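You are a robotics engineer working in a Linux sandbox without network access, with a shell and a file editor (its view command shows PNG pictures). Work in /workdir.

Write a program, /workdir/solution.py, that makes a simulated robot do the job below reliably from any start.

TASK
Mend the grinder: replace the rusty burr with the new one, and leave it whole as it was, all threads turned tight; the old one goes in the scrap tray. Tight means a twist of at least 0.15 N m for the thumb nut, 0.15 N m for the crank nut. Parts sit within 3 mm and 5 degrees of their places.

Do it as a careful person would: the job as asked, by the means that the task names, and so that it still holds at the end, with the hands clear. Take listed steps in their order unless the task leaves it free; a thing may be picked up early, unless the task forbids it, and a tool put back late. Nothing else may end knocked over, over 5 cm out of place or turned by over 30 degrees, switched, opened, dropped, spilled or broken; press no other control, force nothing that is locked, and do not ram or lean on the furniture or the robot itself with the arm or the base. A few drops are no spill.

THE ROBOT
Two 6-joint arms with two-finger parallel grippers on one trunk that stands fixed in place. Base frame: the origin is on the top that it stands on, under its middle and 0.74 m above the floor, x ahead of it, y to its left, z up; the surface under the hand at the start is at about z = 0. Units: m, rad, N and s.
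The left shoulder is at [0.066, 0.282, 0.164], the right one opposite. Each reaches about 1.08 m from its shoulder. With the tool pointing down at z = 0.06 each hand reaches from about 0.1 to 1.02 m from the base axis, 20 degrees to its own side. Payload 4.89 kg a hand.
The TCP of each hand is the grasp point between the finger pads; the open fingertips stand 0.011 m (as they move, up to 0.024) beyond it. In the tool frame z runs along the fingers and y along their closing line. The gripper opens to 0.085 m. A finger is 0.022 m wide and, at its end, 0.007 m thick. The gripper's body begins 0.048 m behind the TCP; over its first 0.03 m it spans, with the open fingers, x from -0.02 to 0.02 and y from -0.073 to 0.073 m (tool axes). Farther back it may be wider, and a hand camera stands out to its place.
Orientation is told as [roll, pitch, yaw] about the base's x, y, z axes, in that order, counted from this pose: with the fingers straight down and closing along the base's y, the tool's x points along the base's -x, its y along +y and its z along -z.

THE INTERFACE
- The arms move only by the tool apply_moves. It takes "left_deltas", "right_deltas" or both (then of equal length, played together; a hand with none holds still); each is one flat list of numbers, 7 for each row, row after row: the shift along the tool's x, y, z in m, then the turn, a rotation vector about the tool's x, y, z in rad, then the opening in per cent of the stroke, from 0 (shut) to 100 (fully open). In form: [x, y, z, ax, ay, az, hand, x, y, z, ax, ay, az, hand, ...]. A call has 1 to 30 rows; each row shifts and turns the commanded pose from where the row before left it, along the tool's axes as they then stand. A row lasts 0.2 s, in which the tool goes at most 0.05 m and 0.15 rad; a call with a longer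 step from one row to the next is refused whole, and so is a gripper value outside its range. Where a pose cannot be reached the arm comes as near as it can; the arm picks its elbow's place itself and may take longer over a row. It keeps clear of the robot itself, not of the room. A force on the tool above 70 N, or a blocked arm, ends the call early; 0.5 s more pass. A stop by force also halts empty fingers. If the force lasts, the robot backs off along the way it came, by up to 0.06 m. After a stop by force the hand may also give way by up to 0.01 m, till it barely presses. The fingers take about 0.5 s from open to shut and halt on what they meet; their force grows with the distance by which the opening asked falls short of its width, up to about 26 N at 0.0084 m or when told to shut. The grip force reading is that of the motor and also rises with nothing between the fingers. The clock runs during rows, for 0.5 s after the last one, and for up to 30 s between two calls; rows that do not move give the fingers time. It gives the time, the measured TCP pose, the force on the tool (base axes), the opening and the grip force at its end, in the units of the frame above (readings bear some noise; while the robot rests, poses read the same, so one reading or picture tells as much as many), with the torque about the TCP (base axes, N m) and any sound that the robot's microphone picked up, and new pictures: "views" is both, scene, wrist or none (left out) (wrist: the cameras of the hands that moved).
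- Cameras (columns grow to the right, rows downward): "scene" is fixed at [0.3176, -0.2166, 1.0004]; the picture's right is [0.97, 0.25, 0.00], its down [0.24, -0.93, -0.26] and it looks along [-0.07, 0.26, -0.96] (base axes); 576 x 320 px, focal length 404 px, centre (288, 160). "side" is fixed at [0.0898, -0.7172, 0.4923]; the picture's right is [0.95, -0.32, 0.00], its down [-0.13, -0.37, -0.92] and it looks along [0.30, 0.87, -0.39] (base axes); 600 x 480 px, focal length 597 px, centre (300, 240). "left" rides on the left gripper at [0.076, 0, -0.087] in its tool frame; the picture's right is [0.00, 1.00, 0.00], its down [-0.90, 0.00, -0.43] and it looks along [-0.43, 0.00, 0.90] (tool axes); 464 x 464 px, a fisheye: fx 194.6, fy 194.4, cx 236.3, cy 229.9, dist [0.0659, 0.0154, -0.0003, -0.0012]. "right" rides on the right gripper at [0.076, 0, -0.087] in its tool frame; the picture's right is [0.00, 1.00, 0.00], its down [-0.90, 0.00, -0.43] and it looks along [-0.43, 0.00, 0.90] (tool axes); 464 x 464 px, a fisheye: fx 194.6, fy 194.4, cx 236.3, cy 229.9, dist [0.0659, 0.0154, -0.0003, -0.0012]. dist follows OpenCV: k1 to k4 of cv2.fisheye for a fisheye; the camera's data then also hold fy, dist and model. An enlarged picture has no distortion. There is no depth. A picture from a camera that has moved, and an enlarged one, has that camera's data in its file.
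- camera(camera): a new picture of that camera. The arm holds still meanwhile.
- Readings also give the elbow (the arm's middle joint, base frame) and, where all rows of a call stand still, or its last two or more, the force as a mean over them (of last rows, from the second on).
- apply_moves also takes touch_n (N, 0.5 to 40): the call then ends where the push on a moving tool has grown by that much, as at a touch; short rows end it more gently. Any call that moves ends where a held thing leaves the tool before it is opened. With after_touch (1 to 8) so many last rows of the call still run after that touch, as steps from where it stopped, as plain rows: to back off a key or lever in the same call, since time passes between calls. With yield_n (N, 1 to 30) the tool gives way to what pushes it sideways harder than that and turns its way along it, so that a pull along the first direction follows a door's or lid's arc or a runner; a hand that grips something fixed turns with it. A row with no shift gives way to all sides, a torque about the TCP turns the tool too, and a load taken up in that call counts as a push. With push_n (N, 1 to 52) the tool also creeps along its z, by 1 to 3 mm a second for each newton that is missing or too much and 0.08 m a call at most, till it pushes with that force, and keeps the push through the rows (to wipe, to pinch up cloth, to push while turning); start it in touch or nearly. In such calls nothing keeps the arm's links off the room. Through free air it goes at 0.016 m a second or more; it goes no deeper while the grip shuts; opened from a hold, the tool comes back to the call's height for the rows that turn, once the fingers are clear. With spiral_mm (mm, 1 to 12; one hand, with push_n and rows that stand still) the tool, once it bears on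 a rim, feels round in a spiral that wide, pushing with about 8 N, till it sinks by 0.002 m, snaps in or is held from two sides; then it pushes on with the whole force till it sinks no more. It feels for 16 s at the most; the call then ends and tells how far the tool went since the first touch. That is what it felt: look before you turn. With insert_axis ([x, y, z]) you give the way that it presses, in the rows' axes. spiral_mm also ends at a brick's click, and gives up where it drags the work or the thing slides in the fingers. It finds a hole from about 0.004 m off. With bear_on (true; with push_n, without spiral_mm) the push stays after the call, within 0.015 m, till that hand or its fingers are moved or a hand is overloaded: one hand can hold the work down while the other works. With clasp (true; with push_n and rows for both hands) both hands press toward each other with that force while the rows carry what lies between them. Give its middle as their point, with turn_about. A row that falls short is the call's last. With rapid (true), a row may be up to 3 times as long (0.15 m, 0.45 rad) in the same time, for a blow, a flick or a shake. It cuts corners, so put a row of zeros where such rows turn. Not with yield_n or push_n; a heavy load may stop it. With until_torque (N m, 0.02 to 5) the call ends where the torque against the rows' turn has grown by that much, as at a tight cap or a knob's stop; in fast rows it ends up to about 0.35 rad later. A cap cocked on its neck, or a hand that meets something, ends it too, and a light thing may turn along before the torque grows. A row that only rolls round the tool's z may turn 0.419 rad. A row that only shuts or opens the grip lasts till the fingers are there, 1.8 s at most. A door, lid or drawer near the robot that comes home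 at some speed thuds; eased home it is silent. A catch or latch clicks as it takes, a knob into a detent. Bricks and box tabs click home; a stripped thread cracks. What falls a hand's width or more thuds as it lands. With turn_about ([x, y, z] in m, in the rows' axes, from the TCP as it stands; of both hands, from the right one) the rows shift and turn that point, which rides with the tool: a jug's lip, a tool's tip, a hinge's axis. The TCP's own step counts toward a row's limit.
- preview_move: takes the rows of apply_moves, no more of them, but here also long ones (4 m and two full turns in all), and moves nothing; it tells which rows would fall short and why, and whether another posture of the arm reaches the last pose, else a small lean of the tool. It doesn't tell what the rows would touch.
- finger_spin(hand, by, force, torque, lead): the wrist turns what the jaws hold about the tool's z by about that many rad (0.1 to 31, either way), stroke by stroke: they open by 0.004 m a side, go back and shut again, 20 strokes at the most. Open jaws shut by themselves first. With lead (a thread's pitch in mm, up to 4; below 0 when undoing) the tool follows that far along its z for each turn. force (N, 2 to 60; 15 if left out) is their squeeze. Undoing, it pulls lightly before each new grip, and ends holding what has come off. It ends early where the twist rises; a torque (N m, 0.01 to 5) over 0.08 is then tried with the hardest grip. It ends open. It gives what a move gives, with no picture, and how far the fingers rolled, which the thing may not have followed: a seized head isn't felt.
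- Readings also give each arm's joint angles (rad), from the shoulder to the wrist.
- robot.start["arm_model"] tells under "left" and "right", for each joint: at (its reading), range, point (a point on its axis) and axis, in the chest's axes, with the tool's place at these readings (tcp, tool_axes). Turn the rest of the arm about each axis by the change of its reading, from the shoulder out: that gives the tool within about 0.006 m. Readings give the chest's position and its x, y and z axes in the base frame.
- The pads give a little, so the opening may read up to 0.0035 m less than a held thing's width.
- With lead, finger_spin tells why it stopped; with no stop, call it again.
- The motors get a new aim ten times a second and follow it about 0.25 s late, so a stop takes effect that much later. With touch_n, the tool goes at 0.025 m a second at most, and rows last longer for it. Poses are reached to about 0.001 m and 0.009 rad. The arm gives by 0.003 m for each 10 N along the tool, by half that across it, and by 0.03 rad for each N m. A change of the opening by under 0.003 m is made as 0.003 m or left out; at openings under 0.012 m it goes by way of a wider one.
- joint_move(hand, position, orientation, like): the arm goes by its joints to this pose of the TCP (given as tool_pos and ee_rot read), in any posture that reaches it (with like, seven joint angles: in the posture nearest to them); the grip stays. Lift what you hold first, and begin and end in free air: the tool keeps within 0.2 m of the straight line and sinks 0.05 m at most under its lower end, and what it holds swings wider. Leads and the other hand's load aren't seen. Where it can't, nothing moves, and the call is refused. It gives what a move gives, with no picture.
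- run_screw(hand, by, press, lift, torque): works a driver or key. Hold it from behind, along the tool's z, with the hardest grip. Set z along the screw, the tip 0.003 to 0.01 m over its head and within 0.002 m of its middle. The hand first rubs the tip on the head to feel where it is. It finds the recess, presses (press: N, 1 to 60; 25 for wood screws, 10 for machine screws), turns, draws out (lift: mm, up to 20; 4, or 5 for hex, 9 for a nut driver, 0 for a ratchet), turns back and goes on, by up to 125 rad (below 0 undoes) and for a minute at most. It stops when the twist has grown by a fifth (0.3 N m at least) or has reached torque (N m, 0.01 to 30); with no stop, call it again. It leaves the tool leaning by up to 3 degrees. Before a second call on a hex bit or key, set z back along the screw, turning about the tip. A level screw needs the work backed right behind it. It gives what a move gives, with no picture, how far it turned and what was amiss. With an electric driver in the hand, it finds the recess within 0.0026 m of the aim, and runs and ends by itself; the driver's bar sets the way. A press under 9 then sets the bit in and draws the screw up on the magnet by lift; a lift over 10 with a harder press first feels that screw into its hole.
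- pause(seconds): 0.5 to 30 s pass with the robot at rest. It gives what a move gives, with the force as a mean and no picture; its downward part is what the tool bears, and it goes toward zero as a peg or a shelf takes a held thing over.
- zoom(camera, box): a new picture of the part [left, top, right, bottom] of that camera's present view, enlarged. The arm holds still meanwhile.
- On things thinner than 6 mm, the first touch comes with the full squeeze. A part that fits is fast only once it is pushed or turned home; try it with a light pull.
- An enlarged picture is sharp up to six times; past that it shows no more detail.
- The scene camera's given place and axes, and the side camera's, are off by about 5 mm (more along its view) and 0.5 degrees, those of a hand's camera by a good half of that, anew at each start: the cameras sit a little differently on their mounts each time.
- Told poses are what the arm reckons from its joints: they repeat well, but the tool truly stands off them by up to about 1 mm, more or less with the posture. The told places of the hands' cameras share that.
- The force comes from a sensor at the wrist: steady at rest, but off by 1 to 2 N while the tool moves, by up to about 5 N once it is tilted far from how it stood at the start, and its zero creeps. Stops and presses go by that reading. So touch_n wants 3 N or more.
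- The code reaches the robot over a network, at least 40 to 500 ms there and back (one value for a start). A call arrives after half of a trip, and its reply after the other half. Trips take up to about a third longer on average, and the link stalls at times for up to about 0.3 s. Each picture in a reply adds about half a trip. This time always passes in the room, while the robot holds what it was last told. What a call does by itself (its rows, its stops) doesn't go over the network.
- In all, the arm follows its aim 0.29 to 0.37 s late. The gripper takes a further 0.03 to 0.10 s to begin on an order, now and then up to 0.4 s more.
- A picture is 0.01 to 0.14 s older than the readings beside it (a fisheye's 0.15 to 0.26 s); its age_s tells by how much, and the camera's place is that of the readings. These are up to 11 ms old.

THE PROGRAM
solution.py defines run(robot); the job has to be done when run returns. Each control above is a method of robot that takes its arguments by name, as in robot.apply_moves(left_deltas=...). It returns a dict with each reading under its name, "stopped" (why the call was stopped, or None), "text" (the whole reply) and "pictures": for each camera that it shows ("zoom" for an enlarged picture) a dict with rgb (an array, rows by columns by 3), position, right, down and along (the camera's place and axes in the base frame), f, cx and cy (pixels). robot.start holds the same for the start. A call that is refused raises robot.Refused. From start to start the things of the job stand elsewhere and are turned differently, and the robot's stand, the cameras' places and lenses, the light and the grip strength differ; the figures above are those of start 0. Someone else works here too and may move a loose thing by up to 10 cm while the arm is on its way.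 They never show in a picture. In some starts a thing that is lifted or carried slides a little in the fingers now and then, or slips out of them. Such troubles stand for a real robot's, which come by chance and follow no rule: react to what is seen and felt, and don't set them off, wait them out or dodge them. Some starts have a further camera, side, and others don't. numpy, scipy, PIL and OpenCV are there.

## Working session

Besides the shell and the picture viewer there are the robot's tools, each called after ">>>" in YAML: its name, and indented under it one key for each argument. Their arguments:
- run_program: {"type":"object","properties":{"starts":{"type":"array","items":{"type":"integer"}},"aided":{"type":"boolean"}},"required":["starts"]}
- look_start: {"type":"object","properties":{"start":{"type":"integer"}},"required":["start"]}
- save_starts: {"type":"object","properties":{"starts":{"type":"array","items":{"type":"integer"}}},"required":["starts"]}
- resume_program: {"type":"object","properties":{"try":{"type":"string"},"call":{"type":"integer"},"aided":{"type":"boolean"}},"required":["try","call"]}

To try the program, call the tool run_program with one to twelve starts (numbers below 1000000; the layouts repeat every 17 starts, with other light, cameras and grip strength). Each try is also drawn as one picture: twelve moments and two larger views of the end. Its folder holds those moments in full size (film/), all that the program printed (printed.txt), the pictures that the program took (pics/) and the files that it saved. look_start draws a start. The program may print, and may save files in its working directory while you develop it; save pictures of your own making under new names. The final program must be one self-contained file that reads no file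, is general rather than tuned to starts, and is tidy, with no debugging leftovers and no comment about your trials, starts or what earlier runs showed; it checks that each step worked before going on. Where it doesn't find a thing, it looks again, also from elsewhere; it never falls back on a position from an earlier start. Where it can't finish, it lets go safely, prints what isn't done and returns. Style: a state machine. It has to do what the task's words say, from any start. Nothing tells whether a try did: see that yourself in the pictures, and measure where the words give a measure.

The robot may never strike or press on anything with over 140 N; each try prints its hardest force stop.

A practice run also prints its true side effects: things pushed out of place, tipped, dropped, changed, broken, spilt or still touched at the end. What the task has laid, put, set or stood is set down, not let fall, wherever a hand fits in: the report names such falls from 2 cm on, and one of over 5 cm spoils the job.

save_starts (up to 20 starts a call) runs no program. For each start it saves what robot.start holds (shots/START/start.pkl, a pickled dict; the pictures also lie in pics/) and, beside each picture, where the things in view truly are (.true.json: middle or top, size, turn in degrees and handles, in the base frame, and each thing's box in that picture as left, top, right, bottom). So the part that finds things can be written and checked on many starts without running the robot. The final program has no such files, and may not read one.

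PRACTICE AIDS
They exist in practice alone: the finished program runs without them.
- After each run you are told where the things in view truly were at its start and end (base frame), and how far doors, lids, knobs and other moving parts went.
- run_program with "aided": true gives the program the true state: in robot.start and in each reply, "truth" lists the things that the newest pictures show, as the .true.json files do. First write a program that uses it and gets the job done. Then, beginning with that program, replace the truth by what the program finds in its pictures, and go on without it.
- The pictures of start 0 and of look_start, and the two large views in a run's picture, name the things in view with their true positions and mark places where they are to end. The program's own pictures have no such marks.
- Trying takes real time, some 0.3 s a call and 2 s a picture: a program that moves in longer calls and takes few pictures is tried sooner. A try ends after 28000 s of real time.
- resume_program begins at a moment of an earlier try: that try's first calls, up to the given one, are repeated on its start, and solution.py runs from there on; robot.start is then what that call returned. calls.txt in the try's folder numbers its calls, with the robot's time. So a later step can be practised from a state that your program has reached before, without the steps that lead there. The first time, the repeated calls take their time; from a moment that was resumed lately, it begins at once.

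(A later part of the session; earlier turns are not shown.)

```bash
cd /workdir; cat src/60_eyes.py src/55_sight.py
```

```text
# ---------------------------------------------------------------- looking

LOOKOUTS = [{'right': tool_pose((0.38, -0.12, 0.38), 0), 'left': tool_pose((0.38, 0.18, 0.38), 0)},
            {'right': tool_pose((0.32, -0.26, 0.38), -0.5), 'left': tool_pose((0.32, 0.3, 0.38), 0.5)},
            {'right': tool_pose((0.46, 0.0, 0.42), 0.4), 'left': tool_pose((0.46, 0.08, 0.42), -0.4)}]
CALIBRATION_VIEWS = [(2.1, (0.05, 0.03, 0.05)), (2.1, (0, 0, 0.05)), (0, (0, 0, 0.05)), (0, (0, 0, 0.1)),
                     (0, (0.076, 0, 0.06)), (-2.1, (0, 0, 0.05)), (-2.1, (0.05, -0.03, 0.05))]
TILE = 0.16
TILES = [vec(x, y, 0) for x in np.arange(0.08, 0.6, TILE) for y in np.arange(-0.44, 0.6, TILE)]


class Eyes:
    """Finds and measures things with the hand cameras, and keeps the scene up to date."""

    def __init__(self, scene, arms):
        self.scene, self.poses, self.arms = scene, scene.poses, arms
        self.lookouts = itertools.cycle(LOOKOUTS)

    @staticmethod
    def accept(name, pose, match, least):
        if match < least:
            raise Trouble(f'the {name} is not seen where it should be')
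        return pose

    def look(self, point, height, size, arm=None):
        """An enlarged picture from above, by that arm if it has room, else by the nearer one: (arm, view)."""
        first = arm or self.arms[int(point[1] < -0.05)]
        try:
            return first, first.look_down(point, height, size)
        except NoRoom:
            return first.other, first.other.look_down(point, height, size)

    # the large things

    def outline(self, thing):
        """A large thing's edges as seen from above; for the box, with what is mounted on it."""
        if thing is not BOX:
            return thing.shape
        seated = {part for part in self.scene.mounted - {SPINDLE} if part not in self.poses or self.scene.seated(part)}
        edges = [BOX.shape, ring(0.0215, BOX_TOP, 20)]
        if HOPPER in seated:
            edges[1] = HOPPER.shape.seen_from(vec(0.001, 0, 0.3)).only(slice(None, None, 3)).placed(Pose.upright(UP * BOX_TOP))
        for nut_, x in zip(THUMB_NUTS, (STUD_RADIUS, -STUD_RADIUS)):
            edges.append(ring(0.012, THUMB_NUT_TOP, 16, x=x) if nut_ in seated else ring(0.003, STUD_TOP, 16, -1, x))
        return joined(edges)

    @staticmethod
    def showing(thing, view, arm):
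        """The tray and the board show best by their colour."""
        return view.coloured(RED if thing is TRAY else GREY, arm.table_tone) if thing in (TRAY, BOARD) else view

    def best_in(self, thing, view):
        """Where a large thing most likely is, in a view of the whole table: (pose, score)."""
        outline = self.outline(thing)
        yaws, cell = (turns(TURN, 120), 0.006) if thing is LEAFLET else (turns(math.pi, 36), 0.0035)
        places = search(outline, view, vec(0.38, 0, 0), 0.5, yaws, cell, count=4, layer=0.002)
        if thing is BOX:
            places = [(pose, (score + refine(outline, [view], pose, FIRM, (4, 3, 2.5, 2))[1]) / 2.3)
                      for pose, score in places]
        return best_of(places)

    def scan(self, things):
        """Find large things anywhere on the table, each time from the next lookout."""
        found = {}
        for lookout in itertools.islice(self.lookouts, len(LOOKOUTS)):
            views = []
            for arm in self.arms[::-1]:
                arm.travel(lookout[arm.side])
                views.append((arm.picture(), arm))
                arm.table_tone = views[-1][0].table_tone()
            for thing in set(things) - set(found):
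                pose, score = best_of(self.best_in(thing, self.showing(thing, view, arm)) for view, arm in views)
                if score > 0.44:
                    found[thing] = pose
            if len(found) == len(things):
                return found
        raise Trouble('not in sight: ' + ', '.join(thing.name for thing in things if thing not in found))

    def survey(self):
        self.poses.clear()
        self.poses.update(self.scan([BOX, TRAY, BOARD, LEAFLET]))
        self.poses[SPINDLE] = self.poses[BOX].shifted(UP * SPINDLE_TOP)
        for part in self.scene.mounted - {SPINDLE}:
            self.poses[part] = self.scene.seat(part)

    def locate(self, thing, arm=None):
        """Measure the box, the tray or the board; if it has been moved, look for it."""
        def measure(guess):
            outline = self.outline(thing)
            looker, view = self.look(at_height(guess.p, outline.points[0, 2]), 0.29, 0.115, arm)
            return fit(outline, self.showing(thing, view, looker), guess, 0.02, around(0, 0.15, 11), cell=0.001)

        fits = [measure(self.poses[thing])]
        if fits[0][1] < 0.48:
            fits.append(measure(nearest_twin(self.scan([thing])[thing], self.poses[thing], math.pi)))
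        pose = self.accept(thing.name, *best_of(fits), 0.33)
        pose = Pose.upright(at_height(pose.p, 0), pose.yaw)
        if thing is BOX:
            self.scene.move_box(pose)
        self.poses[thing] = pose

    # the spindle and what is on it

    def locate_crank(self, arm):
        """The way that the mounted crank points."""
        self.locate(BOX, arm)
        hub = self.scene.seat(CRANK).p
        arm, view = self.look(at_height(hub, BOX_TOP), 0.29, 0.13, arm)
        pose, _ = search(CRANK_ARM, view.coloured(RED, arm.table_tone), hub, 0.001, turns(TURN, 180), 0.001)[0]
        pose, match = refine(CRANK_ARM, [view], Pose.upright(hub, pose.yaw), (0, 0.0005, 0.001, 0, 0.02, 0.05))
        self.point_crank(self.accept(CRANK.name, pose, match, 0.3).yaw)

    def point_crank(self, yaw):
        for thing in (SPINDLE, CRANK):
            self.poses[thing] = Pose.upright(self.poses[thing].p, yaw)

    def locate_spindle(self, arm):
        """The place of the bare spindle, and the turn of its square."""
        self.locate(BOX, arm)
        guess = self.poses[SPINDLE]
        _, view = self.look(guess.p, 0.15, 0.02, arm)
        pose, match = fit(SPINDLE.shape, view, guess, 0.008, around(0, math.pi / 4, 19), cell=0.0003)
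        self.accept(SPINDLE.name, pose, match, 0.45)
        self.poses[SPINDLE] = Pose.upright(at_height(pose.p, SPINDLE_TOP), pose.yaw)

    def locate_screw(self, arm, nut_):
        """The seat of a nut, from the tip of its screw."""
        seat = self.scene.seat(nut_)
        tip = Pose.upright(at_height(seat.p, STUD_TOP if nut_ in THUMB_NUTS else SPINDLE_TOP))
        tip, match = fit(SCREW_TIP, arm.look_down(tip.p, 0.15, 0.02), tip, 0.005, cell=0.0003)
        return Pose(at_height(self.accept(f'screw of the {nut_.name}', tip, match, 0.3).p, seat.p[2]), seat.R)

    def calibrate(self, arm):
        """Measure how a hand camera sits, by looking at the crank nut from all round."""
        nut_pose = Pose.upright(self.poses[CRANK_NUT].p)
        neutral, sightings = arm.neutral_yaw(nut_pose.p), []
        for turn, offset in CALIBRATION_VIEWS:
            arm.travel(tool_pose(nut_pose.spun(neutral + turn).apply(offset), neutral + turn))
            view = arm.picture(nut_pose.p, 0.025)
            ray = unit(nut_pose.p - view.pose.p)
            seen, match = best_of(fit(CRANK_NUT.shape, view, nut_pose.shifted(depth * ray), 0.015,
                                      freedom=(0.003, 0.003, 0.004, 0, 0, 0), count=1) for depth in around(0, 0.012, 5))
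            if match > 0.45:
                sightings.append((view.told, view.pose.inverse().apply(seen.p)))
        if len(sightings) < 5:
            raise Trouble(f'the {arm.side} camera does not see the crank nut well')
        correction, nut_top, error = solve_mounting(sightings, nut_pose.p)
        if error > 0.006:
            raise Trouble(f'the views of the {arm.side} camera do not agree')
        arm.correction = correction
        self.poses[CRANK_NUT] = Pose.upright(nut_top)

    # the parts

    def sight(self, arm, part, freedom=None):
        """Measure a part again from where the hand stands."""
        guess = self.poses[part]
        freedom = freedom or (LOOSE if part is CRANK else FLAT if guess.tilt < 0.02 else FIRM)
        view = arm.picture(guess.apply(part.shape.points), 0.012)
        pose, match = best_of([refine(part.shape, [view], guess, freedom, WIDE_WINDOWS),
                               fit(part.shape, view, guess, 0.01, around(0, 0.16, 9) if part.period else (0,), freedom)])
        self.note(part, self.accept(part.name, pose, match, 0.42), guess, view)

    def note(self, part, pose, guess, view):
        """Keep a part's pose; one that is about on the table is slid along the line of sight to rest on it."""
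        if part.foot(pose) < 0.003:
            ray = view.pose.p - pose.apply(part.middle)
            pose = pose.shifted(-part.foot(pose) * ray / ray[2])
        self.poses[part] = nearest_twin(pose, guess, part.period)

    def measure_load(self, arm):
        """See how the load sits in the fingers, where it may have slid or swung."""
        part, guess = arm.load, arm.pose @ arm.hold
        view = arm.picture(guess.apply(part.shape.points), 0.008)
        starts = [guess.shifted(arm.pose.R @ vec(x, 0, 0) + UP * z) for x in around(0, 0.003, 3) for z in (0.003, 0, -0.003, -0.007)]
        pose, match = best_of(refine(part.shape, [view], start, LOOSE, WIDE_WINDOWS) for start in starts)
        self.poses[part] = nearest_twin(self.accept(f'held {part.name}', pose, match, 0.35), guess, part.period)
        arm.hold = arm.pose.inverse() @ self.poses[part]

    def possible(self, part, pose):
        """Whether a part could lie there: not sunk into anything, and not just another part that is known."""
        middle = pose.apply(part.middle)
        others = [thing for thing in self.poses if thing is not part]
        floor = BOX_TOP if self.scene.over(BOX, middle, -0.008) else 0.0
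        propped = self.scene.room(placed(part.spheres, pose), [part]) < 0.008
        return (floor - 0.006 < part.foot(pose) and (propped or part.foot(pose) < 0.006)
                and gap(np.append(middle, 0)[None], FIXTURES) > 0
                and all(np.linalg.norm(middle - self.poses[other].apply(other.middle)) > 0.012 for other in others
                        if isinstance(other, Part) and (other.period == part.period or other is CRANK))
                and self.scene.room(np.append(middle, 0)[None], [thing for thing in self.poses if thing is not LEAFLET]) > 0)

    def inspect(self, part, guess):
        """Look closely from two places; true if the part is there, however it lies."""
        middle, size = guess.apply(part.middle), part.size + 0.016
        try:
            arm, view = self.look(middle, 0.15 + part.size, size)
            aside = [arm.aim.shifted(0.07 * heading(bearing(view.pose.p - middle) + turn) + UP * z)
                     for z in (0, 0.05) for turn in (math.pi, 2.3, -2.3, 1.57, -1.57, 0.8, -0.8, 0)]
            arm.travel(choose(aside, arm.room_to_pass, 'second place to look from'))
        except NoRoom:
            return False
        pose, match = resolve(part, [view, arm.picture(middle, size)], guess)
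        if match < 0.55 or not self.possible(part, pose):
            return False
        self.note(part, pose, guess, view)
        return True

    def suspects(self, part, centre, radius):
        """Poses near the centre at which something looks like the part: (pose, match)."""
        levels = [0.0] + [BOARD_TOP] * self.scene.over(BOARD, centre, radius)
        if self.scene.over(BOX, centre, radius):
            levels += [BOX_TOP] + [HOPPER_RIM] * (HOPPER in self.scene.mounted and part is CRANK)
        try:
            _, view = self.look(centre, 0.32, radius + 0.5 * part.size + 0.01)
        except NoRoom:
            return []
        attitudes = part.rests + tipped((25, 0)) * (part in BURRS)
        poses = [pose for level in levels for pose, _ in spot(part, view, attitudes, at_height(centre, level), radius, 6)]
        fits = [refine(part.shape, [view], pose, (0.002, 0.002, 0.002, 0.08, 0.08, 0.08)) for pose in poses]
        return [(pose, match) for pose, match in fits if match > 0.45 and self.possible(part, pose)]

    def hunt(self, part, near):
        """Search the table for a part, outward from a point; true if it is found."""
        tiles = sorted(TILES, key=lambda tile: flat_distance(tile, near))
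        tried = []
        for batch in ([at_height(near, 0)], tiles[:4], tiles[4:12], tiles[12:]):
            suspects = [suspect for tile in batch for suspect in self.suspects(part, tile, 0.6 * TILE)]
            limit = len(tried) + 1 + min(len(batch), 4)
            for pose, _ in sorted(suspects, key=lambda pair: -pair[1]):
                middle = pose.apply(part.middle)
                if len(tried) < limit and all(np.linalg.norm(middle - place) > 0.01 for place in tried):
                    tried.append(middle)
                    if self.inspect(part, pose):
                        return True
        return False


# ---------------------------------------------------------------- finding things

FLAT = (0.003, 0.003, 0.0005, 0.002, 0.002, 0.05)
FIRM = (0.002, 0.002, 0.002, 0.04, 0.04, 0.05)
LOOSE = (0.003, 0.003, 0.003, 0.09, 0.09, 0.09)
WIDE_WINDOWS = (14, 11, 8, 6, 4, 3, 2.5, 2.5)


def best_of(fits):
    """Of (pose, match) pairs, the one that matches best."""
    return max(fits, key=lambda pair: pair[1])


def fit(shape, view, guess, radius, yaws=(0.0,), freedom=FLAT, cell=0.0005, count=2):
    """Search round a guessed pose, turned by each of the yaws, and refine: (pose, match)."""
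    attitude = Pose(np.zeros(3), guess.R)
    places = search(view.outline(shape, guess).placed(attitude), view, guess.p, radius, yaws, cell, count, 4 * cell)
    return best_of(refine(shape, [view], place @ attitude, freedom) for place, _ in places)


def spot(part, view, attitudes, centre, radius, count):
    """Likely poses of a part that lies in one of these attitudes on the level of centre: (pose, score)."""
    cell = max(0.0008, part.size / 45)
    found = []
    for axes in [axes @ rotation(UP * spin) for axes in attitudes
                 for spin in turns(part.period, 3 if part in BURRS and 0.4 < abs(axes[2, 2]) < 0.99 else 1)]:
        lying = part.lying(axes, centre)
        middle = lying.apply(part.middle)
        about_middle = lying.shifted(-middle)
        outline = part.shape.seen_from(about_middle.inverse().apply(vec(0.001, 0, 0.25))).placed(about_middle)
        period = part.period if abs(axes[2, 2]) > 0.99 else TURN
        yaws = turns(period, max(1, round(period * part.size / cell / 4)))
        found += [(place @ about_middle, score)
                  for place, score in search(outline, view, middle, radius, yaws, cell, count, 5 * cell)]
    return sorted(found, key=lambda pair: -pair[1])


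def resolve(part, views, guess):
    """The pose of a part that lies anyhow near the guess, from two close views: (pose, match)."""
    if part.period in (TURN, TURN / 2):
        tilts = [(x, y) for y in (-60, -30, 0, 30, 60) for x in range(0, 360 if part is CRANK else 181, 30)]
    else:
        tilts = [(x, 0) for x in range(15, 180, 15)]
    middle = guess.apply(part.middle)
    level = at_height(middle, part.foot(guess))
    starts = [pose for pose, _ in spot(part, views[0], part.rests, level, 0.012, 1)]
    starts += [pose for pose, _ in spot(part, views[0], tipped(*tilts), level, 0.012, 1)[:5]]
    freedom = (0.003, 0.003, 0.003, 0.15, 0.15, 0.15)
    fits = []
    for start in starts:
        pose, _ = refine(part.shape, views[:1], start, (0.003, 0.003, 0.003, 0.05, 0.05, 0.05))
        ray = unit(views[0].pose.p - pose.apply(part.middle))
        rises = [pose.shifted(ray * rise) for rise in np.arange(-0.024, 0.049, 0.004)]
        pose = max(rises, key=lambda risen: refine(part.shape, views[1:], risen, (0.001,) * 3 + (0.02,) * 3, (8, 4))[1])
        fits.append(refine(part.shape, views, pose, freedom, WIDE_WINDOWS))
    pose, _ = best_of(fits)
    spins = turns(part.period, 6 if part in BURRS else 1)
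    return best_of(refine(part.shape, views, pose.spun(spin), freedom) for spin in spins)


def nearest_twin(pose, other, period):
    """The pose, turned by its symmetry to lie nearest to the other one."""
    yaw = (pose.inverse() @ other).yaw
    return pose.spun(yaw - wrap(yaw, period) if period else yaw)


def solve_mounting(sightings, guess):
    """A hand camera's mounting error, and a point's place, from views of that point at a known height."""
    def unpack(x):
        return Pose(x[:3] * 0.004, rotation(x[3:6] * 0.005)), guess + x[6:] * [0.01, 0.01, 0.0001]

    def misfit(x):
        correction, point = unpack(x)
        errors = [image_plane((camera @ correction).inverse().apply(point)) - image_plane(local)
                  for camera, local in sightings]
        return np.concatenate([np.ravel(errors) / 0.001, x])

    solution = least_squares(misfit, np.zeros(9))
    return (*unpack(solution.x), float(np.abs(solution.fun[:-9]).max()) * 0.001)
```

```bash
cd /workdir; cat src/50_arm.py; cat dev/debug.py; cat dev/t24.py
```

```text
# ---------------------------------------------------------------- an arm, its gripper and its camera

ROWS_PER_CALL = 30
ROUTE_MARGIN = 0.015
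WORK_CENTRE = vec(0.34, 0, 0)
HOMES = {'left': tool_pose((0.42, 0.42, 0.40), 0), 'right': tool_pose((0.42, -0.38, 0.40), 0)}


class Link:
    """The robot, and its newest readings."""

    def __init__(self, robot):
        self.robot = robot
        self.readings = dict(robot.start)

    def call(self, control, **arguments):
        try:
            reply = getattr(self.robot, control)(**arguments)
        except self.robot.Refused as refusal:
            raise Trouble(f'{control} was refused: {refusal}')
        self.readings.update(reply)
        return reply


class Arm:
    def __init__(self, link, scene, side):
        self.link, self.scene, self.side = link, scene, side
        self.other = None
        self.aim = self.pose
        self.station = HOMES[side]
        self.width = min(self.reading('opening'), STROKE)
        self.load, self.hold, self.span = None, None, 0.0
        self.refused = []
        self.lens = View(link.readings['pictures'][side])
        self.mount = self.pose.inverse() @ self.lens.told
        self.correction = ORIGIN
        self.table_tone = None
        self.at_rest = True

    # readings

    def reading(self, name):
        return self.link.readings[f'{self.side}_{name}']

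    @property
    def pose(self):
        return Pose(vec(*self.reading('tool_pos')),
                    Rotation.from_euler('xyz', self.reading('ee_rot')).as_matrix() @ TOOL_DOWN)

    def rest(self):
        if not self.at_rest:
            self.link.call('pause', seconds=0.5)
            self.at_rest = True

    def force(self):
        self.rest()
        return vec(*self.reading('wrist_force'))

    def twist(self):
        self.rest()
        return self.reading('torque')[2]

    def picture(self, points=None, margin=0.0):
        """A new picture; with points, an enlarged one that shows them with about that margin."""
        self.rest()
        if points is None:
            picture = self.link.call('camera', camera=self.side)['pictures'][self.side]
        else:
            local = (self.pose @ self.mount @ self.correction).inverse().apply(np.atleast_2d(points))
            pixels = self.lens.centre + self.lens.focal * image_plane(local, self.lens.dist)
            half = np.ptp(pixels, axis=0).max() / 2 + self.lens.focal[0] * margin / np.linalg.norm(local.mean(0))
            half = np.clip(half, 39, 150)
            u, v = np.clip((pixels.min(0) + pixels.max(0)) / 2, half, len(self.lens.rgb) - half)
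            box = [int(round(bound)) for bound in (u - half, v - half, u + half, v + half)]
            picture = self.link.call('zoom', camera=self.side, box=box)['pictures']['zoom']
        return View(picture, self.correction, self.pose, gripper_blocks(self.reading('opening')))

    # planning

    def spheres(self, pose):
        posture = Posture(self.side, [pose])
        hand = posture.carried(np.vstack([HAND_SPHERES, finger_spheres(self.width)]))
        return np.hstack([hand, posture.wrist, posture.fore, posture.upper])[0]

    def room(self, poses, width=None, ignore=(), working=True):
        """The clearance along a run of tool poses; below zero where the arm cannot stand so.

        At working poses the fingers need only not touch, and the other arm counts as at its station.
        """
        posture = Posture(self.side, poses)
        if posture.slack < (0.05 if working else 0.0) or any(alike(a, b) for a in self.refused for b in poses):
            return -1.0
        ignore = (*ignore, self.load)
        fingers = posture.carried(finger_spheres(self.width if width is None else width))
        body = np.hstack([posture.carried(HAND_SPHERES), posture.wrist])
        outer = np.hstack([fingers, body])
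        if working:
            if self.scene.room(fingers, ignore) < 0.001 or (outer @ vec(0, 0, 1, -1)).min() < -0.0005:
                return -1.0
        else:
            load = placed(self.load.spheres, self.hold) if self.load else NOTHING
            body = outer = np.hstack([outer, posture.carried(load)])
        links = np.hstack([posture.fore, posture.upper])
        other = self.other.spheres(self.other.station if working else self.other.aim)
        return min(self.scene.room(np.hstack([body, links]), ignore),
                   1.0 if working else float((outer @ vec(0, 0, 1, -1)).min()),
                   gap(np.hstack([body, links]), other) - 0.02, gap(fingers, other[len(HAND_SPHERES) + fingers.shape[1]:]) - 0.03,
                   gap(outer, FIXTURES), gap(links, POLE) + 0.025,
                   gap(outer, posture.upper) - 0.028, gap(posture.carried(HAND_SPHERES), posture.fore[:, :6]))

    def route(self, goal):
        """The lowest free way to the goal: straight up, across, straight down."""
        def room(poses):
            return self.room(poses, working=False)

        start = self.aim
        least_up, least_down = (min(ROUTE_MARGIN, room([pose])) - 0.003 for pose in (start, goal))
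        top = max(start.p[2], goal.p[2])
        for height in (*(top + np.arange(0, 0.36, 0.025)), *np.arange(top - 0.025, 0.1, -0.025)):
            over_start, over_goal = (Pose(at_height(pose.p, height), pose.R) for pose in (start, goal))
            up, down = glide(start, over_start), glide(over_goal, goal)
            if room(up) < least_up or room(down) < least_down:
                continue
            for bulge, whole_turns in itertools.product((0, 0.08, 0.16), (0, 1, -1)):
                across = glide(over_start, over_goal, whole_turns=whole_turns)
                if bulge:
                    middle = across[(len(across) - 1) // 2].shifted(vec(bulge, 0, 0))
                    across = glide(over_start, middle) + glide(middle, over_goal)
                if room([over_start] + across) >= ROUTE_MARGIN:
                    return up + [over_start] + across + [over_goal] + down
        raise NoRoom(f'the {self.side} arm finds no free way')

    def neutral_yaw(self, point):
        """The yaw of an upright tool at that point with its last joint in the middle of its range."""
        return float(Posture(self.side, [tool_pose(point, 0)]).azimuth[0])

    def effort(self, goal):
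        """Roughly how many rows it takes to get there."""
        rolls = [Posture(self.side, [pose]).roll[0] for pose in (self.aim, goal)]
        return max(np.linalg.norm(goal.p - self.aim.p) / 0.04, abs(rolls[0] - rolls[1]) / 0.14)

    # moving

    def play(self, poses, widths=None, **stops):
        """Go through the poses, one a row; returns why the move was stopped, or None."""
        widths = widths or [self.width] * len(poses)
        for first in range(0, len(poses), ROWS_PER_CALL):
            rows = []
            for pose, self.width in zip(poses[first:first + ROWS_PER_CALL], widths[first:]):
                step, self.aim = self.aim.inverse() @ pose, pose
                rows += [round(float(v), 6) for v in (*step.p, *rotvec_of(step.R), 100 * self.width / STROKE)]
            self.at_rest = False
            stopped = self.link.call('apply_moves', **{f'{self.side}_deltas': rows}, **stops)['stopped']
            if stopped:
                self.aim = self.pose
                return stopped
        return None

    def follow(self, poses):
        """Go through free air."""
        stopped = self.play(poses)
        self.check_load()
        if stopped:
            raise Trouble(f'the {self.side} arm was {stopped}')
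        if np.linalg.norm(self.pose.p - self.aim.p) > 0.008:
            self.refused.append(self.aim)
            self.aim = self.pose
            raise Trouble(f'the {self.side} arm fell short')

    def move(self, goal, step=0.03):
        self.follow(glide(self.aim, goal, step))

    def rise(self, height, step=0.03):
        self.move(self.aim.shifted(UP * height), step)

    def reach(self, goal, step=0.02):
        """Move there, and take out what the joints leave over."""
        self.move(goal, step)
        for _ in range(3):
            self.rest()
            error = goal.inverse() @ self.pose
            askew = np.linalg.norm(rotvec_of(error.R)) > 0.005
            if np.linalg.norm(error.p) < 0.0004 and not askew:
                break
            self.aim = Pose((self.pose.p + goal.p) / 2, self.pose.R if askew else goal.R)
            self.move(goal)

    def feel(self, goal, step=0.001, force=4.0):
        """Creep toward the goal; true if something was touched on the way."""
        return self.play(glide(self.aim, goal, step), touch_n=force) is not None

    def travel(self, goal):
        if np.linalg.norm(self.other.aim.p - self.other.station.p) > 0.02:
            self.other.follow(self.other.route(self.other.station))
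        self.follow(self.route(goal))

    def roll(self, angle, rise=0.0, rate=0.4, width=None, **stops):
        """Turn about the upright tool's axis, anticlockwise from above; a new width is set first."""
        count = max(1, math.ceil(abs(angle) / rate))
        poses = [self.aim @ Pose.upright(-UP * rise * i / count, -angle * i / count) for i in range(count + 1)]
        if Posture(self.side, poses).slack < 0:
            raise Trouble(f'the {self.side} wrist cannot turn that far')
        if width is None:
            return self.play(poses[1:], **stops)
        self.width = width
        return self.play(poses, **stops)

    def roll_open(self, angle, height, width):
        """Let go, and turn back to that true height; the commanded height creeps from grip to grip."""
        self.aim = Pose(at_height(self.aim.p, self.pose.p[2]), self.aim.R)
        self.roll(angle, height - self.pose.p[2], width=width)

    def open(self, width):
        self.load = None
        if abs(min(width, STROKE) - self.width) > 0.001:
            self.play([self.aim], [min(width, STROKE)])

    def grip(self, part, span=None):
        self.span = span or part.width
        self.play([self.aim], [0.0])
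        self.check_grip(part)

    def holds(self):
        return -0.005 < self.reading('opening') - self.span < 0.003

    def check_grip(self, part):
        if not self.holds():
            raise Trouble(f'the {part.name} is not in the {self.side} fingers')

    def check_load(self):
        if self.load:
            self.scene.poses[self.load] = self.pose @ self.hold
            self.check_grip(self.load)

    def take(self, part):
        """The gripped part now goes with the hand."""
        self.load, self.hold = part, self.pose.inverse() @ self.scene.poses[part]
        self.scene.mounted.discard(part)

    def carrying_to(self, pose):
        """The tool pose that brings the load to that pose."""
        return pose @ self.hold.inverse()

    # looking

    def viewpoint(self, point, height):
        """A tool pose with the camera that high over the point, or as nearly over it as there is room."""
        inward = unit(at_height(WORK_CENTRE - point, 0))
        options = []
        for offset in (UP * 0, UP * 0.06, inward * 0.07, inward * 0.14 + UP * 0.1):
            poses = [Pose(point + UP * height + offset - axes @ self.mount.p, axes)
                     for axes in (tool_axes(yaw, pitch) for pitch in (0.0, 0.45) for yaw in tool_yaw(self.aim) + turns(TURN, 12))]
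            options += sorted(poses, key=lambda pose: self.effort(pose) + 200 * (1 + pose.axis[2]))
        return choose(options, self.room_to_pass, f'place for the {self.side} camera to look from', ample=0.018)

    def look_down(self, point, height, size):
        """An enlarged picture from above the point."""
        self.travel(self.viewpoint(point, height))
        return self.picture(point, size)

    def room_to_pass(self, pose):
        """The clearance at a pose that a route is to end at."""
        posture = Posture(self.side, [pose])
        load = placed(self.load.spheres, self.hold) if self.load else NOTHING
        ends = posture.carried(np.vstack([finger_spheres(self.width), load]))
        return min(self.room([pose]), self.scene.room(ends, [self.load]))


def alike(a, b):
    return np.linalg.norm(a.p - b.p) < 0.03 and np.trace(a.R.T @ b.R) > 2.75


def choose(options, room, what, ample=0.025, least=0.004):
    """The first option with ample room, else the roomiest."""
    best, most = None, least
    for option in options:
        clearance = room(option)
        if clearance >= ample:
            return option
        if clearance > most:
            best, most = option, clearance
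    if best is None:
        raise NoRoom(f'there is no {what}')
    return best


# ================================================================ development wrapper (not in the final file)
import pickle, os, traceback, time, io, glob, json
np.set_printoptions(precision=4, suppress=True, linewidth=170)
_S = dict(calls=0, job=None, steps=0, view=None, cpu=0.0)
HOOKS = []
def log(*a):
    s = ' '.join(str(np.round(x, 4)) if isinstance(x, (float, np.floating, np.ndarray)) else str(x) for x in a)
    with open('log.txt', 'a') as f: f.write('[%d %.0fs] %s\n' % (_S['calls'], _S['job'].link.readings['clock'] if _S['job'] else 0, s))
_call = Link.call
def _logged_call(self, control, **kw):
    cpu = time.process_time() - _S['cpu']
    if cpu > 8: log('   cpu %.0f' % cpu)
    r = _call(self, control, **kw); _S['calls'] += 1; _S['cpu'] = time.process_time()
    skip = ('clock', 'left_', 'right_', 'chest', 'left joints', 'right joints')
    extra = [l for l in r['text'].split('\n') if l and not l.startswith(skip)]
    if control in ('apply_moves', 'pause', 'joint_move') and (r['stopped'] and 'until_torque' not in kw or any('sound' in l or 'heard' in l or 'short' in l for l in extra)): log('   STOP/SOUND', (r['stopped'] or '')[:70], [l[:150] for l in extra if not l.startswith('stopped')])
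    with open('trace.txt', 'a') as f:
        f.write('%d %s %s t=%.1f ' % (_S['calls'], control, {k: (len(v)//7 if k.endswith('deltas') else v) for k, v in kw.items()}, r.get('clock', 0)) + ' | '.join('%s %s %s F%s T%s w%s q%s' % (h[0], r[h+'_tool_pos'], r[h+'_ee_rot'], r[h+'_wrist_force'], r[h+'_torque'], r[h+'_opening'], r[h+'_joint angles'][-1]) for h in ('left', 'right') if h+'_tool_pos' in r) + ' ' + str(extra)[:200] + '\n')
    if r.get('pictures'):
        _S['lastpic'] = list(r['pictures'].values())[0]; _S['lasttruth'] = r.get('truth')
    return r
Link.call = _logged_call
_picture = Arm.picture
def _saved_picture(self, point=None, size=0.0):
    v = _picture(self, point, size); v.number = _S['calls']; v.truth = _S['lasttruth']; _S['view'] = v
    os.makedirs('v', exist_ok=True)
    pickle.dump(dict(pic=_S['lastpic'], corr=(self.correction.p, self.correction.R), tool=(self.pose.p, self.pose.R), side=self.side, truth=v.truth, tone=self.table_tone, opening=self.reading('opening')), open('v/%04d.pkl' % v.number, 'wb'))
    return v
Arm.picture = _saved_picture
_NAMES = {'box': 'grinder box', 'crank': 'grinder crank', 'hopper': 'grinder hopper', 'spindle': 'grinder spindle', 'new burr': 'burr', 'leaflet': 'grinder leaflet', 'board': 'spares board', 'first thumb nut': 'thumb nut', 'second thumb nut': 'thumb nut'}
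_THINGS = {t.name: t for t in list(globals().values()) + list(THUMB_NUTS) if isinstance(t, Thing)}
def note(name, p, m, thing=None, tag=''):
    v = _S['view']; n = name.replace('held ', ''); thing = thing or _THINGS.get(n)
    shape = SCREW_TIP if thing is None else _S['job'].eyes.outline(BOX) if thing is BOX else thing.shape
    im = np.clip(v.rgb * 1.4, 0, 255).astype(np.uint8).copy()
    for u, w in v.project(v.outline(shape, p).placed(p).points):
        if abs(u) < 3000 and abs(w) < 3000: cv2.circle(im, (int(u * 16), int(w * 16)), 16, (0, 255, 0), -1, cv2.LINE_AA, 4)
    cv2.imwrite('v/%04d_%s.jpg' % (v.number, name.replace(' ', '_')), im[..., ::-1])
    pickle.dump((p.p, p.R), open('v/%04d_%s.pose' % (v.number, name.replace(' ', '_')), 'wb'))
    n = _NAMES.get(n, n); mid = p.apply(thing.middle) if isinstance(thing, Part) else p.p
    T = sorted([t for t in (v.truth or []) if t['name'] == n and 'centre' in t], key=lambda t: flat_distance(t['centre'], p.p))
    old = _S['job'].poses.get(thing)
    log(tag + name, 'm=%.2f' % m, np.round(mid * 1000, 1), 'yaw %.1f tilt %.1f' % (math.degrees(p.yaw), math.degrees(p.tilt)),
        ('d=%s' % np.round((p.p - old.p) * 1000, 1)) if old is not None else '', ('| T %s %s %s' % (T[0]['centre'], T[0]['yaw'], T[0]['tilt'])) if T else '')
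_accept = Eyes.accept
def _logged_accept(name, pose, match, least):
    note(name, pose, match, tag='' if match >= least else 'REJECT '); return _accept(name, pose, match, least)
Eyes.accept = staticmethod(_logged_accept)
_resolve = resolve
def resolve(part, views, guess):
    pose, m = _resolve(part, views, guess); note(part.name, pose, m, part, 'resolve '); return pose, m
_solve_mounting = solve_mounting
def solve_mounting(s, g):
    r = _solve_mounting(s, g); log('mounting', len(s), r[0].p * 1000, rotvec_of(r[0].R), r[1] * 1000, r[2]); return r
_scan = Eyes.scan
def _logged_scan(self, things):
    r = _scan(self, things); log('scan', *['%s %s %.0f;' % (t.name, np.round(p.p[:2], 3), math.degrees(p.yaw)) for t, p in r.items()]); return r
Eyes.scan = _logged_scan
_suspects = Eyes.suspects
def _logged_suspects(self, part, c, radius):
    r = _suspects(self, part, c, radius); log('suspects', c[:2], ['%s %.2f' % (np.round(p.apply(part.middle), 3), m) for p, m in sorted(r, key=lambda x: -x[1])[:3]]); return r
Eyes.suspects = _logged_suspects
_stroke = Hands.stroke
def _logged_stroke(self, arm, nut_, angle, rate=0.4, **stops):
    r = _stroke(self, arm, nut_, angle, rate, **stops)
    if r[1] or rate < 0.4: log('  stroke %.2f done %.2f %s turns %.2f T %.2f Fz %.1f' % (angle, r[0], 'RESIST' if r[1] else '', self.scene.turns[nut_], arm.reading('torque')[2], arm.reading('wrist_force')[2]), stops)
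    return r
Hands.stroke = _logged_stroke
_lower = Hands.lower
def _logged_lower(self, arm, pose, step):
    r = _lower(self, arm, pose, step); log('  lower -> %.1f mm' % (r * 1000)); return r
Hands.lower = _logged_lower
_free = Hands.comes_free
def _logged_free(self, arm):
    r = _free(self, arm); log('  comes_free', r); return r
Hands.comes_free = _logged_free
_step = Job.step
def _logged_step(self):
    if self.state is not State.PLAN:
        log('=====', _S['steps'], self.state.name, self.part.name if self.part else ''); _S['steps'] += 1
    for hook in HOOKS: hook(self)
    n = len(self.troubles); _step(self)
    if _S['steps'] >= STOP_AT: self.state = State.DONE
Job.step = _logged_step
_print = print
def print(*a):
    log('PRINT', *a); _print(str(a[0])[:110])
def run(robot):
    job = _S['job'] = Job(robot)
    try:
        job.run(); _print('END calls', _S['calls'], 'troubles', len(job.troubles))
    except Exception as e:
        log(traceback.format_exc()); _print('FAIL', job.state, repr(e)[:200], 'calls', _S['calls'])
exec(open('/workdir/dev/vt.py').read())
E=[]
for f in sorted(glob.glob('runs/0[12]*/v/????_held_crank.pose')):
    v=vload(f)
    if not v.truth or '/022' in f: continue
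    v.screens=gripper_blocks(.0139); T=T_of(v,'grinder crank')
    if not T: continue
    starts=[v.fit.shifted(v.tool.R@vec(x,0,0)+UP*z) for x in around(0,.003,3) for z in (.003,0,-.003,-.007)]
    F=sorted([refine(CRANK.shape,[v],s,LOOSE,WIDE_WINDOWS) for s in starts],key=lambda r:-r[1]); q,m=F[0]
    d=q.inverse()@v.fit
    print(f[5:-16],'m %.2f %.2f'%(m,F[5][1]),'mid-T',((q.apply(vec(.042,0,.0098))-T['centre'])@q.R*1000).round(1),'tilt %.1f/%d'%(math.degrees(q.tilt),T['tilt']),'old-new',(d.p*1000).round(1),np.degrees(rotvec_of(d.R)).round(1))
```

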